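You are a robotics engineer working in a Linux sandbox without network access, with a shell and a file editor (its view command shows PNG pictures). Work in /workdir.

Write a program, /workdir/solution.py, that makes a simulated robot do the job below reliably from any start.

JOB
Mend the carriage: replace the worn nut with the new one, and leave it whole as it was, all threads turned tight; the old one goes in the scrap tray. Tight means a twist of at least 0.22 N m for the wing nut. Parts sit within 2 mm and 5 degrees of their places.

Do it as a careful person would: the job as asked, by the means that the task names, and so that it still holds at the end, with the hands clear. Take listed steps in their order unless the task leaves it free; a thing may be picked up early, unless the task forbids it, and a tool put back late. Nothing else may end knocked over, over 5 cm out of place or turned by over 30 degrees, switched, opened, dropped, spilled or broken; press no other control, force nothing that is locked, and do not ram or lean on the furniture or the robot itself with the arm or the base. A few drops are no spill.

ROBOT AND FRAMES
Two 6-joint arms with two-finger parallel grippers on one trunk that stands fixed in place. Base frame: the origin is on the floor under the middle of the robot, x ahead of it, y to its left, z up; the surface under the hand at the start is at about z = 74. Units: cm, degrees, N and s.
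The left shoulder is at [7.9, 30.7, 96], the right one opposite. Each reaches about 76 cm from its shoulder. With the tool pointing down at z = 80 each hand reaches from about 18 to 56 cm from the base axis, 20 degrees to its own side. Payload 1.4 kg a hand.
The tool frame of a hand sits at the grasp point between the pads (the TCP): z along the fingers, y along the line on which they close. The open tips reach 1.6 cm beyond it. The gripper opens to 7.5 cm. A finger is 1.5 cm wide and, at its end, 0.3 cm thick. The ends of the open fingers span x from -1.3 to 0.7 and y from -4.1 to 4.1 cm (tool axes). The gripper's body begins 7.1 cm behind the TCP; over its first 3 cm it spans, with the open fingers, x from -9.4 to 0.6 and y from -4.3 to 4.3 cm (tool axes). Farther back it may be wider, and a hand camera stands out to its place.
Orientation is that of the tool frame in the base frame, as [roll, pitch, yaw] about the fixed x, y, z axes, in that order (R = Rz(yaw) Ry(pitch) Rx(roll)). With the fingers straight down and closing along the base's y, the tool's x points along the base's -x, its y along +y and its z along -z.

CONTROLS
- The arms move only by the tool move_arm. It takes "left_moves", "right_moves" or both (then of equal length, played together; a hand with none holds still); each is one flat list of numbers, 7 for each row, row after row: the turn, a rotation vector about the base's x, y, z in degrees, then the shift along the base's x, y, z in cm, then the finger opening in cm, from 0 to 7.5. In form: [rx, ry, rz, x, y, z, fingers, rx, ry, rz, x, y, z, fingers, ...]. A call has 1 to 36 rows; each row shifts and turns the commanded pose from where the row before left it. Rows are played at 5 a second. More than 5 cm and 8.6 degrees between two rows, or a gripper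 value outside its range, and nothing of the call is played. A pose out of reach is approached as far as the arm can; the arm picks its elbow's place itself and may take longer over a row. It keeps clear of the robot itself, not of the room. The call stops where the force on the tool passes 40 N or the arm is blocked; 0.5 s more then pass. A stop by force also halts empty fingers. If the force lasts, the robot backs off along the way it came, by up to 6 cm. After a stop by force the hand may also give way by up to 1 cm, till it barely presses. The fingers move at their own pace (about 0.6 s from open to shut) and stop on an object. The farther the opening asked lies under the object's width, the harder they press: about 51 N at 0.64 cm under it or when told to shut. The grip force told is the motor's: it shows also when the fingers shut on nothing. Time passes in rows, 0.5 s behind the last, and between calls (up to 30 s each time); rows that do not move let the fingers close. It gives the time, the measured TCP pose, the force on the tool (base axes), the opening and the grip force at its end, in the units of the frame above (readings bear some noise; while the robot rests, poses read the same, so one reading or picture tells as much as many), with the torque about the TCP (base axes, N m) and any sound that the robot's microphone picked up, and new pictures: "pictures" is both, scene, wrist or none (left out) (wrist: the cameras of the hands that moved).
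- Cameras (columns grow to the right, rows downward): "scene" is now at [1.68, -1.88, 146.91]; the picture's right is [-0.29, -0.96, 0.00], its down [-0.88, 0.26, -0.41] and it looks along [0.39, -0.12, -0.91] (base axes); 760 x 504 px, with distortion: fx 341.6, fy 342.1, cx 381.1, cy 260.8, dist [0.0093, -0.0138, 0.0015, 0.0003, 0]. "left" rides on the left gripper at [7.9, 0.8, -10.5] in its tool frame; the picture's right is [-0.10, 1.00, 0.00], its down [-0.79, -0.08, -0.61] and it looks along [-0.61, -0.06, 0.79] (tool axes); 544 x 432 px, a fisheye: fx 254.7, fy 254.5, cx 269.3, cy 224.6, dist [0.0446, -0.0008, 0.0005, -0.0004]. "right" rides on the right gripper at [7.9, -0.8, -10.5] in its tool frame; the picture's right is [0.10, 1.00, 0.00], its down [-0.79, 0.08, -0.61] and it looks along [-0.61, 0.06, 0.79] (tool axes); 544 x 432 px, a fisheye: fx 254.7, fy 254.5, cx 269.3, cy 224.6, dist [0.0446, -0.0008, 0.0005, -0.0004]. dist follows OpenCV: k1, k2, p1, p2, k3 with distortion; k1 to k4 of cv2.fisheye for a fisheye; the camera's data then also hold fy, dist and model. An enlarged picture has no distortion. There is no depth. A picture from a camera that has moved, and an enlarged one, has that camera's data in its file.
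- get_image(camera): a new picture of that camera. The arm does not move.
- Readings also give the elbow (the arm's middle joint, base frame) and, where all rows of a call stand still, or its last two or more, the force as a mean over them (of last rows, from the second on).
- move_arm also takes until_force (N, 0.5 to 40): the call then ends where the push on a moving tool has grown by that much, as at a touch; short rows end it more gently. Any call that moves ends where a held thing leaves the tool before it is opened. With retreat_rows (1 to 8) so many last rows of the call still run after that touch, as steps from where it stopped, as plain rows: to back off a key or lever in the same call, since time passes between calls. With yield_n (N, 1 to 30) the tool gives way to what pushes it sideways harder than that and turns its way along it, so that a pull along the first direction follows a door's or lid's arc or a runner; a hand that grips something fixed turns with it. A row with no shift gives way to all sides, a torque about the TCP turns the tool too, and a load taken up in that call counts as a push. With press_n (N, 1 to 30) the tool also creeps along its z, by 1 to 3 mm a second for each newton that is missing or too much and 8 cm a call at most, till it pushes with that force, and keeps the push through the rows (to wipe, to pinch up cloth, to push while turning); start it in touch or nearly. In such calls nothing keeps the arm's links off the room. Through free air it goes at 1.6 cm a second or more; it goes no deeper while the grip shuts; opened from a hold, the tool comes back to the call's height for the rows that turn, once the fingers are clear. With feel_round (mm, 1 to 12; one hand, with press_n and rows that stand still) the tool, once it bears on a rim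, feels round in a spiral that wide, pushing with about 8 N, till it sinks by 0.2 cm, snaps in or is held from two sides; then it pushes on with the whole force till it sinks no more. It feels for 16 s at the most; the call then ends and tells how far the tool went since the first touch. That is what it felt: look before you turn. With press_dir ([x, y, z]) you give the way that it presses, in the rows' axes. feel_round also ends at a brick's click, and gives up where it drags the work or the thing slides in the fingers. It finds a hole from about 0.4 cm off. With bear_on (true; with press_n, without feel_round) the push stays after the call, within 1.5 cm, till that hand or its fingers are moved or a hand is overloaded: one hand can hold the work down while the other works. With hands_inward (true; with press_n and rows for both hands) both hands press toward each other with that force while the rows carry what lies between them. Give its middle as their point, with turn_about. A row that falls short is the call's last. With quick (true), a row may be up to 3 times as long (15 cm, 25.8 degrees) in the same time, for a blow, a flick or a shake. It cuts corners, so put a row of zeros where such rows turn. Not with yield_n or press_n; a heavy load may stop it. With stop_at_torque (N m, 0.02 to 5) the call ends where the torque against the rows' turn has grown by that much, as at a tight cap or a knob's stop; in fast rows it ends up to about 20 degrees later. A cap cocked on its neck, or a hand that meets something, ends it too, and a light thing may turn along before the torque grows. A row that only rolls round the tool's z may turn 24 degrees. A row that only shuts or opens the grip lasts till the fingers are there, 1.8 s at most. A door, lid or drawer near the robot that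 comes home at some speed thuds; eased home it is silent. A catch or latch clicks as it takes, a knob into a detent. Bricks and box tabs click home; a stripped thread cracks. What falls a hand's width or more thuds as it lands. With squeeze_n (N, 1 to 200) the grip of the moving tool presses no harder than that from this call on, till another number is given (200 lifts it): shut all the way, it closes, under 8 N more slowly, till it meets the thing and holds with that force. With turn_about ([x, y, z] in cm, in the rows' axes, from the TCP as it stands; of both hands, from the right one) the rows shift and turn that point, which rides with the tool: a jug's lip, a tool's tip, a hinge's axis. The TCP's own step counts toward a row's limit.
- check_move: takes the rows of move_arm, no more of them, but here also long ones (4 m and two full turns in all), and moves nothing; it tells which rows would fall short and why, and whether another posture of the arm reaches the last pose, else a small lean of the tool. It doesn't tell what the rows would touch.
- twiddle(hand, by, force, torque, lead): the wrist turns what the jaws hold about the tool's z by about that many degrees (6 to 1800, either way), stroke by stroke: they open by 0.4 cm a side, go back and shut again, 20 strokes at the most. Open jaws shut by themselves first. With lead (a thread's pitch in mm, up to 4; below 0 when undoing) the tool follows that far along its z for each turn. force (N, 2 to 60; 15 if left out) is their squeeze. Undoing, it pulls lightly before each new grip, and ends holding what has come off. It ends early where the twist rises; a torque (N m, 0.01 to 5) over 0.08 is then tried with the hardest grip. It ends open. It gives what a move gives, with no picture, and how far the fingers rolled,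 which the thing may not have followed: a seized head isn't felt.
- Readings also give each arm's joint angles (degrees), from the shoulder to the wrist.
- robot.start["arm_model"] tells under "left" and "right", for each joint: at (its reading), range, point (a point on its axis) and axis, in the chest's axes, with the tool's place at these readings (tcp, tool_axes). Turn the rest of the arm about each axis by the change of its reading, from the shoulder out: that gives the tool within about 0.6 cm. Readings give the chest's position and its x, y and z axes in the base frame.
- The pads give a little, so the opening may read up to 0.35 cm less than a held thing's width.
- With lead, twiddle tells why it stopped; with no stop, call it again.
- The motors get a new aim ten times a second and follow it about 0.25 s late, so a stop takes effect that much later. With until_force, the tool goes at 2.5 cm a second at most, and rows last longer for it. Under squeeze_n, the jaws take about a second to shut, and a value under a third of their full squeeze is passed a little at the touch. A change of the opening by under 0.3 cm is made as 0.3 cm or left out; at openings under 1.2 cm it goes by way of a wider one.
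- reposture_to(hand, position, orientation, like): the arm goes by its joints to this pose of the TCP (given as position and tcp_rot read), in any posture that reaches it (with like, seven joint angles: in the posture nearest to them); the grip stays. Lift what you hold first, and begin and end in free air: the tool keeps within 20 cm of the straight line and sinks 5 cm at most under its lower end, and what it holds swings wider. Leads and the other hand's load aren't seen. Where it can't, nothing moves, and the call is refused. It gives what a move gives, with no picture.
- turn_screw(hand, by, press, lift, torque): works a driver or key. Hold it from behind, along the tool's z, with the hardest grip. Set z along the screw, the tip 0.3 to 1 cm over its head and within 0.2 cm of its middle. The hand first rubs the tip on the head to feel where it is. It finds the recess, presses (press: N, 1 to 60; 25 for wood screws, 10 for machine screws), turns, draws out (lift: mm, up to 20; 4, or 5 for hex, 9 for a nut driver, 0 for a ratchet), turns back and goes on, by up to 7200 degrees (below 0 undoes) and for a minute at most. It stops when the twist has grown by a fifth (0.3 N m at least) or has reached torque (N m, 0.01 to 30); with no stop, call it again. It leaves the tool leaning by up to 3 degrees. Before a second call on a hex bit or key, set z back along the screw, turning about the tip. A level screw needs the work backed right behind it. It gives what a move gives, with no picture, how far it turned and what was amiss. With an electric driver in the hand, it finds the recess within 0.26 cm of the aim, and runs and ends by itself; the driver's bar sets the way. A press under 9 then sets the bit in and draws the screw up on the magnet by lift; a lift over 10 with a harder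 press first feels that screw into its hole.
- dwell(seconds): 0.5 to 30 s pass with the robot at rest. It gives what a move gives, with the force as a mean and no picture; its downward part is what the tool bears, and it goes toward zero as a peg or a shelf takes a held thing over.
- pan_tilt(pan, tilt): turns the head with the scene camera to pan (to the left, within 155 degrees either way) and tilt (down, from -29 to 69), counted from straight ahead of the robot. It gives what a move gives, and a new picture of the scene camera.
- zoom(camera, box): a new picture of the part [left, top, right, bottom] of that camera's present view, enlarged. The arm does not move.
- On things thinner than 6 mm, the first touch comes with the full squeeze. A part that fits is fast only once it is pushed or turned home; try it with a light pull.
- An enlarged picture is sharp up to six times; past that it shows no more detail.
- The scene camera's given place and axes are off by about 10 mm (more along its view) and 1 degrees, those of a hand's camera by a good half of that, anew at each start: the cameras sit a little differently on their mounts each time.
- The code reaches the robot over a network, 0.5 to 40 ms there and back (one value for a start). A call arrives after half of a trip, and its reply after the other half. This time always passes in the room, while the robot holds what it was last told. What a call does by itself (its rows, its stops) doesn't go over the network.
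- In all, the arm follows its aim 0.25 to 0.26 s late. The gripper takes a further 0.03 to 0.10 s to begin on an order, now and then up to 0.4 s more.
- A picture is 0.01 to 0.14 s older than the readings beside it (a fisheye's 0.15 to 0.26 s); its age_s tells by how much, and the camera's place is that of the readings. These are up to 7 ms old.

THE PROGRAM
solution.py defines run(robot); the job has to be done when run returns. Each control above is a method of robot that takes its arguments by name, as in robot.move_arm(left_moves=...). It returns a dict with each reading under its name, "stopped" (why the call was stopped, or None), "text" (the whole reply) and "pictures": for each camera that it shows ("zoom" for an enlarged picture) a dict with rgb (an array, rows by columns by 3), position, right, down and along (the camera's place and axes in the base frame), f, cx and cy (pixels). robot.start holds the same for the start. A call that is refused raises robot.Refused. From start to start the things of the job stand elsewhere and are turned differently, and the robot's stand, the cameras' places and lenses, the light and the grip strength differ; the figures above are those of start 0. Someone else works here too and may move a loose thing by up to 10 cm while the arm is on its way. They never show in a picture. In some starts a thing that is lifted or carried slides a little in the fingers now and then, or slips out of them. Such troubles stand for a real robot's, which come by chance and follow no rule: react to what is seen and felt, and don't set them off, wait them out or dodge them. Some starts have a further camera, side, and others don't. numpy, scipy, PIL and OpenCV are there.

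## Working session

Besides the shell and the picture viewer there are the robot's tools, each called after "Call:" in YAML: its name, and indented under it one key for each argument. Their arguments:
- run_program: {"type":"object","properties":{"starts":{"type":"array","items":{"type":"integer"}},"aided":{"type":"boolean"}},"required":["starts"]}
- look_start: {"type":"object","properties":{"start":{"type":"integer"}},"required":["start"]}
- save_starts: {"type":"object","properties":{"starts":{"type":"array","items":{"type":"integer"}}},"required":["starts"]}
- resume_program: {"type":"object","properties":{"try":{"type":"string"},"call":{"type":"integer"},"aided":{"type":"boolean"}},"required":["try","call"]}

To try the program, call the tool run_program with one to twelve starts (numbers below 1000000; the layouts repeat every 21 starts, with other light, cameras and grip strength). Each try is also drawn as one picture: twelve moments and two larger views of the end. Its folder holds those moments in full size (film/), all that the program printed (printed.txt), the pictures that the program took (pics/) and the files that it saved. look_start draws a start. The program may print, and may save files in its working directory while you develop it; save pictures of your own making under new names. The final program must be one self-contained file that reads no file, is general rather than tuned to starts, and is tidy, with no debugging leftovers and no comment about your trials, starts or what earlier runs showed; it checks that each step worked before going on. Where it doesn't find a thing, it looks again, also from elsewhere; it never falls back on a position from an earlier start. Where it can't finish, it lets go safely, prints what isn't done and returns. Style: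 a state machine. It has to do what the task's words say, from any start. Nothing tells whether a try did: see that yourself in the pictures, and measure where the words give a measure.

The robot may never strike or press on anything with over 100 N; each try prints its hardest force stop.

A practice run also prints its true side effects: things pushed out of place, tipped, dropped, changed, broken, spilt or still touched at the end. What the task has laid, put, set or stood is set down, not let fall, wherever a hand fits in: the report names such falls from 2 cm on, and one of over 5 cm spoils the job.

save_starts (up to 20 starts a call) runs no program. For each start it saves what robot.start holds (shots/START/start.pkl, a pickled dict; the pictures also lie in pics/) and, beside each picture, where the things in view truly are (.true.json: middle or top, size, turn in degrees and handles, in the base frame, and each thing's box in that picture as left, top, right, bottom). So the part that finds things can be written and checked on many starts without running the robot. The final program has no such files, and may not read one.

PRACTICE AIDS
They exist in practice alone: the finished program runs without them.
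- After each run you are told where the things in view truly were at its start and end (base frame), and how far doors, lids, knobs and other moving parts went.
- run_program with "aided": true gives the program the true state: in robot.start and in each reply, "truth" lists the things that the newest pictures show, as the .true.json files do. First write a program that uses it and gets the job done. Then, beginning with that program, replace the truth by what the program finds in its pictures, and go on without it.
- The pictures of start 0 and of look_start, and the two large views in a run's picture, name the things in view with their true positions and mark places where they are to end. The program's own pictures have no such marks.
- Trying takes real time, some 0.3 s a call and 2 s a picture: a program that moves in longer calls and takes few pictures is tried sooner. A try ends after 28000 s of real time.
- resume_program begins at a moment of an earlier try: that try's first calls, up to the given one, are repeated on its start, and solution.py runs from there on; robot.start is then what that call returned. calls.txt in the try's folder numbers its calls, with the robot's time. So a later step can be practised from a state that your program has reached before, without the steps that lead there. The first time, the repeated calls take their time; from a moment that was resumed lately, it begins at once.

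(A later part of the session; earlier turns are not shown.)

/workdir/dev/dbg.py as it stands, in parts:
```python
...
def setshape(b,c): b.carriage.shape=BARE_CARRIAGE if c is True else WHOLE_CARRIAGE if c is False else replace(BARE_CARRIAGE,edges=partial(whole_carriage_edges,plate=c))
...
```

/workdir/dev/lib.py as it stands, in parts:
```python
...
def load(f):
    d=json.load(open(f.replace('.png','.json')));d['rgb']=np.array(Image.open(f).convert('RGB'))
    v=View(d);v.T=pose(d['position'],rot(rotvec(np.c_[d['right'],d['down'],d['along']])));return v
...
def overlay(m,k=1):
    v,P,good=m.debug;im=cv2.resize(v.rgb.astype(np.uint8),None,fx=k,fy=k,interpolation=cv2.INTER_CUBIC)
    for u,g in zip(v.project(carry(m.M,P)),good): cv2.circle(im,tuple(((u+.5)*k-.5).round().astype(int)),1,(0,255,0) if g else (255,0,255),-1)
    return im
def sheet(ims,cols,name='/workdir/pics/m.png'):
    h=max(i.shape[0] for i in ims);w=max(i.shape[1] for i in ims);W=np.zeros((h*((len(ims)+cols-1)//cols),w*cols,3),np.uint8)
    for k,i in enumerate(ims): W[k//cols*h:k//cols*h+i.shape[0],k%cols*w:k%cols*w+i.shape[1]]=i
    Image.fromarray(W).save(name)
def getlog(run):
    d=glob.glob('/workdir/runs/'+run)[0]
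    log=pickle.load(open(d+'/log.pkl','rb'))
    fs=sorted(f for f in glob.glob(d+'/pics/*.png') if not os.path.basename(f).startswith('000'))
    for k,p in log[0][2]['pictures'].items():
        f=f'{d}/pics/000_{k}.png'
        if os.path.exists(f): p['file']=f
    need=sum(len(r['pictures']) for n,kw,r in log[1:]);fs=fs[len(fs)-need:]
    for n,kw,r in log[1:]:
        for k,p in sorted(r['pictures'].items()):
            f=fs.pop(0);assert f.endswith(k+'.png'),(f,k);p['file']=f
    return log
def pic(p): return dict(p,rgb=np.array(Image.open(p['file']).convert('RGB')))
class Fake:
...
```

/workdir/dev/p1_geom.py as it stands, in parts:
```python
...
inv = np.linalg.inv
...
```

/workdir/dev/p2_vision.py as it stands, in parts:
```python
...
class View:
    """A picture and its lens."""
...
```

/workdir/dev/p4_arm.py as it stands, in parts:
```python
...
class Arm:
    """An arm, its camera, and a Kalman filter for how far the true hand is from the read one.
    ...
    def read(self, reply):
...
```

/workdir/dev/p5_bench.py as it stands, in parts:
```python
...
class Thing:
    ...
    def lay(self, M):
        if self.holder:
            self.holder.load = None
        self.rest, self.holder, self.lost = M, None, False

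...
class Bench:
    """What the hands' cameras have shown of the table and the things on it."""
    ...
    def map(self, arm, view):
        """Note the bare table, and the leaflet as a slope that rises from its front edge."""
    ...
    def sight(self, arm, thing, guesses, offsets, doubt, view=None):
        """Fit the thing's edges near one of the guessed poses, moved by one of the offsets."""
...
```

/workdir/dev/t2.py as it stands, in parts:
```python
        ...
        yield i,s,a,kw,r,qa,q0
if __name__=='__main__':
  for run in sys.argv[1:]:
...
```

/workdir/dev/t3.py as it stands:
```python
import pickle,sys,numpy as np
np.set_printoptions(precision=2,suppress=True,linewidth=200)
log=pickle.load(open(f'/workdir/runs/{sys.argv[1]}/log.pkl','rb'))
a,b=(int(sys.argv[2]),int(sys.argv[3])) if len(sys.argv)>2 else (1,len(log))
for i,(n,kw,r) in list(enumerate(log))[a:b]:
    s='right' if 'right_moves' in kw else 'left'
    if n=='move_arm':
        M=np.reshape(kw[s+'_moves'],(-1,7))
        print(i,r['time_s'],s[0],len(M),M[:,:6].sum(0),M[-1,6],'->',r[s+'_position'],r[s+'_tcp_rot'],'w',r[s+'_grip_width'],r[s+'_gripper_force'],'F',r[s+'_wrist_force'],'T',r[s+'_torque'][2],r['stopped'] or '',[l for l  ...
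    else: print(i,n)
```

```bash
cd /workdir/dev && cat > t4.py <<'E'
# t4.py RUN:n[:k] ...  redo sightings offline with the current code and show overlays
exec(open('lib.py').read())
import sys
LOGS={}
def rebuild(run,n,k=-1):
    if run not in LOGS: LOGS[run]=(getlog(run),pickle.load(open(f'/workdir/runs/{run}/sights.pkl','rb')))
    log,S=LOGS[run];s=[s for s in S if s['n']==n][k]
    a=Arm(Fake(log),s['side']);a.hand,a.mount,a.width=s['hand'],s['mount'],s['width']
    b=Bench();setshape(b,s['bare'])
    for t,p in zip(b.things,s['poses']):
        if p is not None: t.lay(p)
    t=b.things[s['thing']]
    if s['held']: t.holder,t.offset,a.load=a,inv(a.hand)@t.rest,t
    v=View(pic(log[n][2]['pictures']['zoom']));a.zoom=lambda *x:v
    return b,a,t,s,v,log
LAST=[None]
def dsight(bench,arm,thing,guesses,offsets,doubt,view,best): LAST[0]=best
def label(im,text): cv2.putText(im,text,(5,20),0,.6,(255,255,0),2);return im
if __name__=='__main__':
    ims=[]
    for arg in sys.argv[1:]:
        run,*n=arg.split(':');b,a,t,s,v,log=rebuild(run,*map(int,n))
        b.sight(a,t,s['guesses'],s['offsets'],s['doubt'],v);m=LAST[0]
        ims.append(label(overlay(m) if hasattr(m,'debug') else v.rgb.astype(np.uint8),f'{arg} {m and m.count} {m and m.share:.2f}'))
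    sheet(ims,3)
E
python3 t4.py 021_start4:293 021_start4:302 021_start4:694:0 021_start4:694:1 021_start1:213 021_start1:223 021_start1:226 021_start15:48 021_start15:326; head -12 ../runs/021_start4/detail.txt;  python3 t3.py 021_start15 40 57 | grep -v zoom | cut -c1-200; python3 t3.py 021_start15 318 334 | grep -v zoom | cut -c1-200;python3 t3.py 021_start4 688 695 | grep -v zoom | cut -c1-200; grep "grip yaw" ../runs/021_start15/detail.txt | awk '{print $3,$4,$8,$10}' | tr '\n' ';'
```

```text
STATE survey call 0 t 0.0 cpu 1
  [5] l carriage 154 0.86 [47.98 12.03 73.45] h-2.2 t0.4  []
  [6] l new nut 83 0.78 [-14.11  11.93   0.39] h13.5 t1.5  [([34.4, 23.9, 76.0], -9.0, 0)]
  [7] l scrap tray 101 0.94 [  2.94 -36.47  -0.22] h176.6 t1.3  [([51.0, -24.0, 75.4], -93.0, 0)]
  [11] l carriage 162 1.00 off [-0.18 -0.28  0.11 -0.25  0.2   0.07]
  [15] l carriage 84 1.00 off [-0.14  0.39 -0.25 -0.25 -0.08  0.03]
  [20] r carriage 131 0.81 off [ 1.87 -0.7   3.37 -0.31  0.88  0.33]
  [24] r carriage 136 0.80 off [ 1.02 -1.1   0.47 -0.06  0.42  0.19]
  [28] r carriage 0 0.00 off [-0.    0.    2.21 -0.45  0.06 -0.  ]
  [29] r carriage 25 0.11 off [ -0.1    1.13   8.39 -15.76   9.89   0.32]
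  [30] carriage: nothing
  [31] carriage: nothing
41 36.9 r 17 [ -3.84   8.85 -30.05  -4.25 -40.62   0.96] 6.5 -> [31.61, -40.56, 96.14] [179.4, 2.4, 178.1] w 6.5 0.0 F [-0.5, 1.6, -0.2] T 0.0  []
42 41.2 l 19 [ -6.02 -23.3  -33.79  24.49 -38.8  -11.97] 5.4 -> [52.95, 0.61, 84.51] [177.3, 24.4, 145.8] w 5.41 0.1 F [-0.1, 0.3, 1.0] T 0.01  []
46 43.2 l 5 [-0.39 -0.07 -0.31  0.41 -0.01 -3.63] 5.4 -> [53.32, 0.48, 80.74] [177.6, 24.4, 145.7] w 5.41 0.0 F [3.6, -3.2, 0.4] T 0.02  []
47 45.0 l 6 [  0.94   0.58 -59.2    0.56   0.11   0.18] 5.4 -> [53.8, 0.56, 80.73] [177.7, 23.2, 86.4] w 5.41 0.0 F [-4.4, 2.5, 0.6] T 0.03  []
49 45.9 l 1 [-0.05  0.46  0.23 -0.07  0.2  -0.04] 5.4 -> [53.62, 0.86, 80.15] [178.5, 23.1, 86.8] w 5.41 0.1 F [-1.1, 0.8, 0.0] T 0.06  []
50 46.7 l 1 [-0.15  0.02  0.18  0.05 -0.01  0.54] 5.4 -> [53.86, 0.73, 81.29] [177.8, 23.4, 86.5] w 5.41 0.1 F [-2.7, 1.4, 1.6] T 0.07  []
51 47.4 l 1 [ 0.08  0.38  0.19 -0.11  0.08 -0.6 ] 5.4 -> [53.52, 0.71, 80.0] [178.6, 23.3, 87.0] w 5.41 0.4 F [6.1, -3.3, -0.8] T -0.02  []
52 48.9 l 1 [0. 0. 0. 0. 0. 0.] 0.0 -> [53.79, 0.88, 79.94] [178.4, 23.1, 86.9] w 4.86 50.1 F [-1.4, -0.4, 0.6] T 0.09  []
53 49.6 l 1 [0. 0. 0. 0. 0. 0.] 0.0 -> [53.79, 0.88, 79.94] [178.4, 23.1, 86.9] w 4.86 50.4 F [-0.9, -0.1, 0.2] T 0.08  []
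54 50.5 l 1 [0. 0. 0. 0. 0. 0.] 6.460000000000001 -> [53.68, 0.95, 80.17] [178.4, 23.3, 87.0] w 6.45 0.0 F [-1.1, -0.6, -0.2] T -0.02  []
55 51.6 l 5 [0.  0.  0.  0.  0.  3.5] 6.460000000000001 -> [53.4, 1.12, 81.73] [178.9, 23.1, 87.2] w 6.45 0.1 F [-0.6, 0.2, -0.8] T 0.04  []
318 430.7 l 14 [   1.75    0.93 -179.65    0.57    0.51    0.01] 5.4 -> [53.43, 13.46, 81.46] [178.3, 17.1, 66.7] w 5.41 0.1 F [5.0, -1.4, -0.2] T 0.05  []
320 431.6 l 1 [-0.03 -0.06 -0.37  0.28 -0.01 -0.07] 5.4 -> [53.64, 13.37, 81.38] [178.3, 17.0, 66.6] w 5.41 0.2 F [-2.1, 0.5, 0.3] T 0.0  []
321 432.3 l 1 [-0.08 -0.03 -0.31  0.14  0.06  0.01] 5.4 -> [53.77, 13.42, 81.45] [178.0, 17.0, 66.0] w 5.41 0.0 F [-1.9, 0.1, -1.1] T -0.01  []
322 433.6 l 1 [0. 0. 0. 0. 0. 0.] 0.0 -> [53.84, 13.41, 81.23] [178.1, 17.0, 65.9] w 3.72 28.9 F [-0.3, -0.7, -0.3] T 0.06  []
323 439.1 l 24 [ -2.6   -0.56 180.53  -0.94  -0.38   0.02] 0.0 -> [53.17, 13.04, 81.17] [-179.4, 17.4, -112.8] w 3.72 28.1 F [-8.7, 3.0, -0.5] T -0.07  []
324 440.0 l 1 [0. 0. 0. 0. 0. 0.] 5.4 -> [52.93, 13.03, 81.26] [179.9, 17.4, -113.1] w 5.41 0.1 F [-1.9, 0.9, -0.1] T 0.0  []
325 443.3 l 14 [   1.96    0.69 -179.86    0.52    0.35    0.  ] 5.4 -> [53.33, 13.49, 81.47] [178.3, 17.0, 66.5] w 5.41 0.1 F [-4.3, 1.3, 1.0] T 0.0  []
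327 444.2 l 1 [ 0.01  0.   -0.38  0.33 -0.04 -0.06] 5.4 -> [53.72, 13.32, 81.37] [178.1, 16.9, 66.0] w 5.41 0.1 F [3.3, -1.5, 0.5] T 0.0  []
328 444.9 l 1 [ 0.02  0.14 -0.11  0.06  0.09  0.05] 5.4 -> [53.73, 13.45, 81.42] [178.4, 16.9, 66.1] w 5.41 0.1 F [-2.4, 0.9, -0.1] T 0.0  []
329 446.3 l 1 [0. 0. 0. 0. 0. 0.] 0.0 -> [53.88, 13.48, 81.28] [178.2, 16.9, 66.0] w 3.72 27.4 F [-1.1, 0.0, 0.9] T -0.02  []
330 451.6 l 24 [ -2.46  -1.02 180.44  -0.91  -0.41   0.07] 0.0 -> [52.92, 13.03, 81.69] [-180.0, 17.7, -113.1] w 3.72 27.8 F [4.7, -1.3, -0.5] T -0.01  []
331 452.5 l 1 [0. 0. 0. 0. 0. 0.] 5.4 -> [52.9, 13.12, 81.66] [179.9, 17.7, -112.7] w 5.43 0.0 F [-1.1, 0.3, 0.1] T 0.0  []
332 455.9 l 14 [   1.89    0.67 -179.95    0.53    0.37    0.07] 5.4 -> [53.32, 13.42, 81.62] [178.5, 16.7, 66.6] w 5.43 0.0 F [-1.7, 0.8, -0.1] T 0.01  []
688 846.7 l 1 [-0.2  -0.04 -7.    0.04  0.04 -0.  ] 0.0 -> [48.5, 6.04, 80.65] [-179.5, 17.2, 143.7] w 3.7 56.0 F [-4.4, 0.7, 1.1] T 0.11  []
689 847.5 l 1 [-0.2  -0.04 -6.99  0.05  0.03 -0.  ] 0.0 -> [48.52, 6.01, 80.68] [-179.4, 17.6, 137.1] w 3.7 55.3 F [-0.2, 0.1, 0.6] T 0.15  []
690 848.2 l 1 [-0.11 -0.02 -3.99  0.03  0.01  0.  ] 0.0 -> [48.55, 6.05, 80.66] [-179.3, 17.8, 133.4] w 3.7 55.0 F [-5.8, 1.4, 0.3] T 0.29  []
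691 849.0 l 1 [-0.11 -0.02 -3.99  0.03  0.01  0.  ] 0.0 -> [48.58, 6.07, 80.65] [-179.3, 17.8, 129.8] w 3.7 55.1 F [-2.3, 0.7, -0.5] T 0.2  []
692 849.9 l 1 [-0.11 -0.02 -3.99  0.03  0.01  0.  ] 0.0 -> [48.61, 6.09, 80.63] [-179.2, 17.9, 126.0] w 3.7 55.2 F [-6.3, 0.9, 0.3] T 0.44  []
693 850.9 l 1 [0. 0. 0. 0. 0. 0.] 5.4 -> [48.47, 6.18, 80.48] [-179.4, 17.4, 124.5] w 5.38 0.0 F [-1.2, 0.4, 0.9] T 0.06  []
-93 hub -0.037 -1.46;-77 tips 0.028 -1.56;-77 hub 0.050 -1.55;-76 tips 0.091 -1.67;-76 hub 0.119 -1.72;-77 tips 0.159 -1.70;-77 hub 0.175 -1.62;-77 tips 0.217 -1.73;-77 hub 0.235 -1.66;-77 tips 0.280 -1.67;-77 hub 0.303 -1.64;-76 tips 0.346 -1.66;-75 hub 0.362 -1.67;-76 tips 0.409 -1.63;-76 hub 0.423 -1.70;-76 tips 0.469 -1.63;-76 hub 0.477 -1.77;-76 tips 0.529 -1.79;-76 hub 0.544 -1.72;-76 tips 0.588 -1.75;-76 hub 0.608 -1.88;-78 tips 0.650 -1.83;-75 hub 0.672 -1.64;-77 tips 0.713 -1.67;-3 tips -0.035 -1.65;-113 tips 0.007 -1.61;-113 tips 0.003 -1.67;-114 tips 0.071 -1.76;-114 tips 0.106 -1.76;-114 tips 0.172 -1.83;-114 tips 0.224 -1.75;-114 tips 0.287 -1.81;-114 tips 0.373 -1.71;-114 tips 0.416 -1.81;-114 tips 0.484 -1.83;-113 tips 0.515 -1.77;-113 tips 0.611 -1.81;
```

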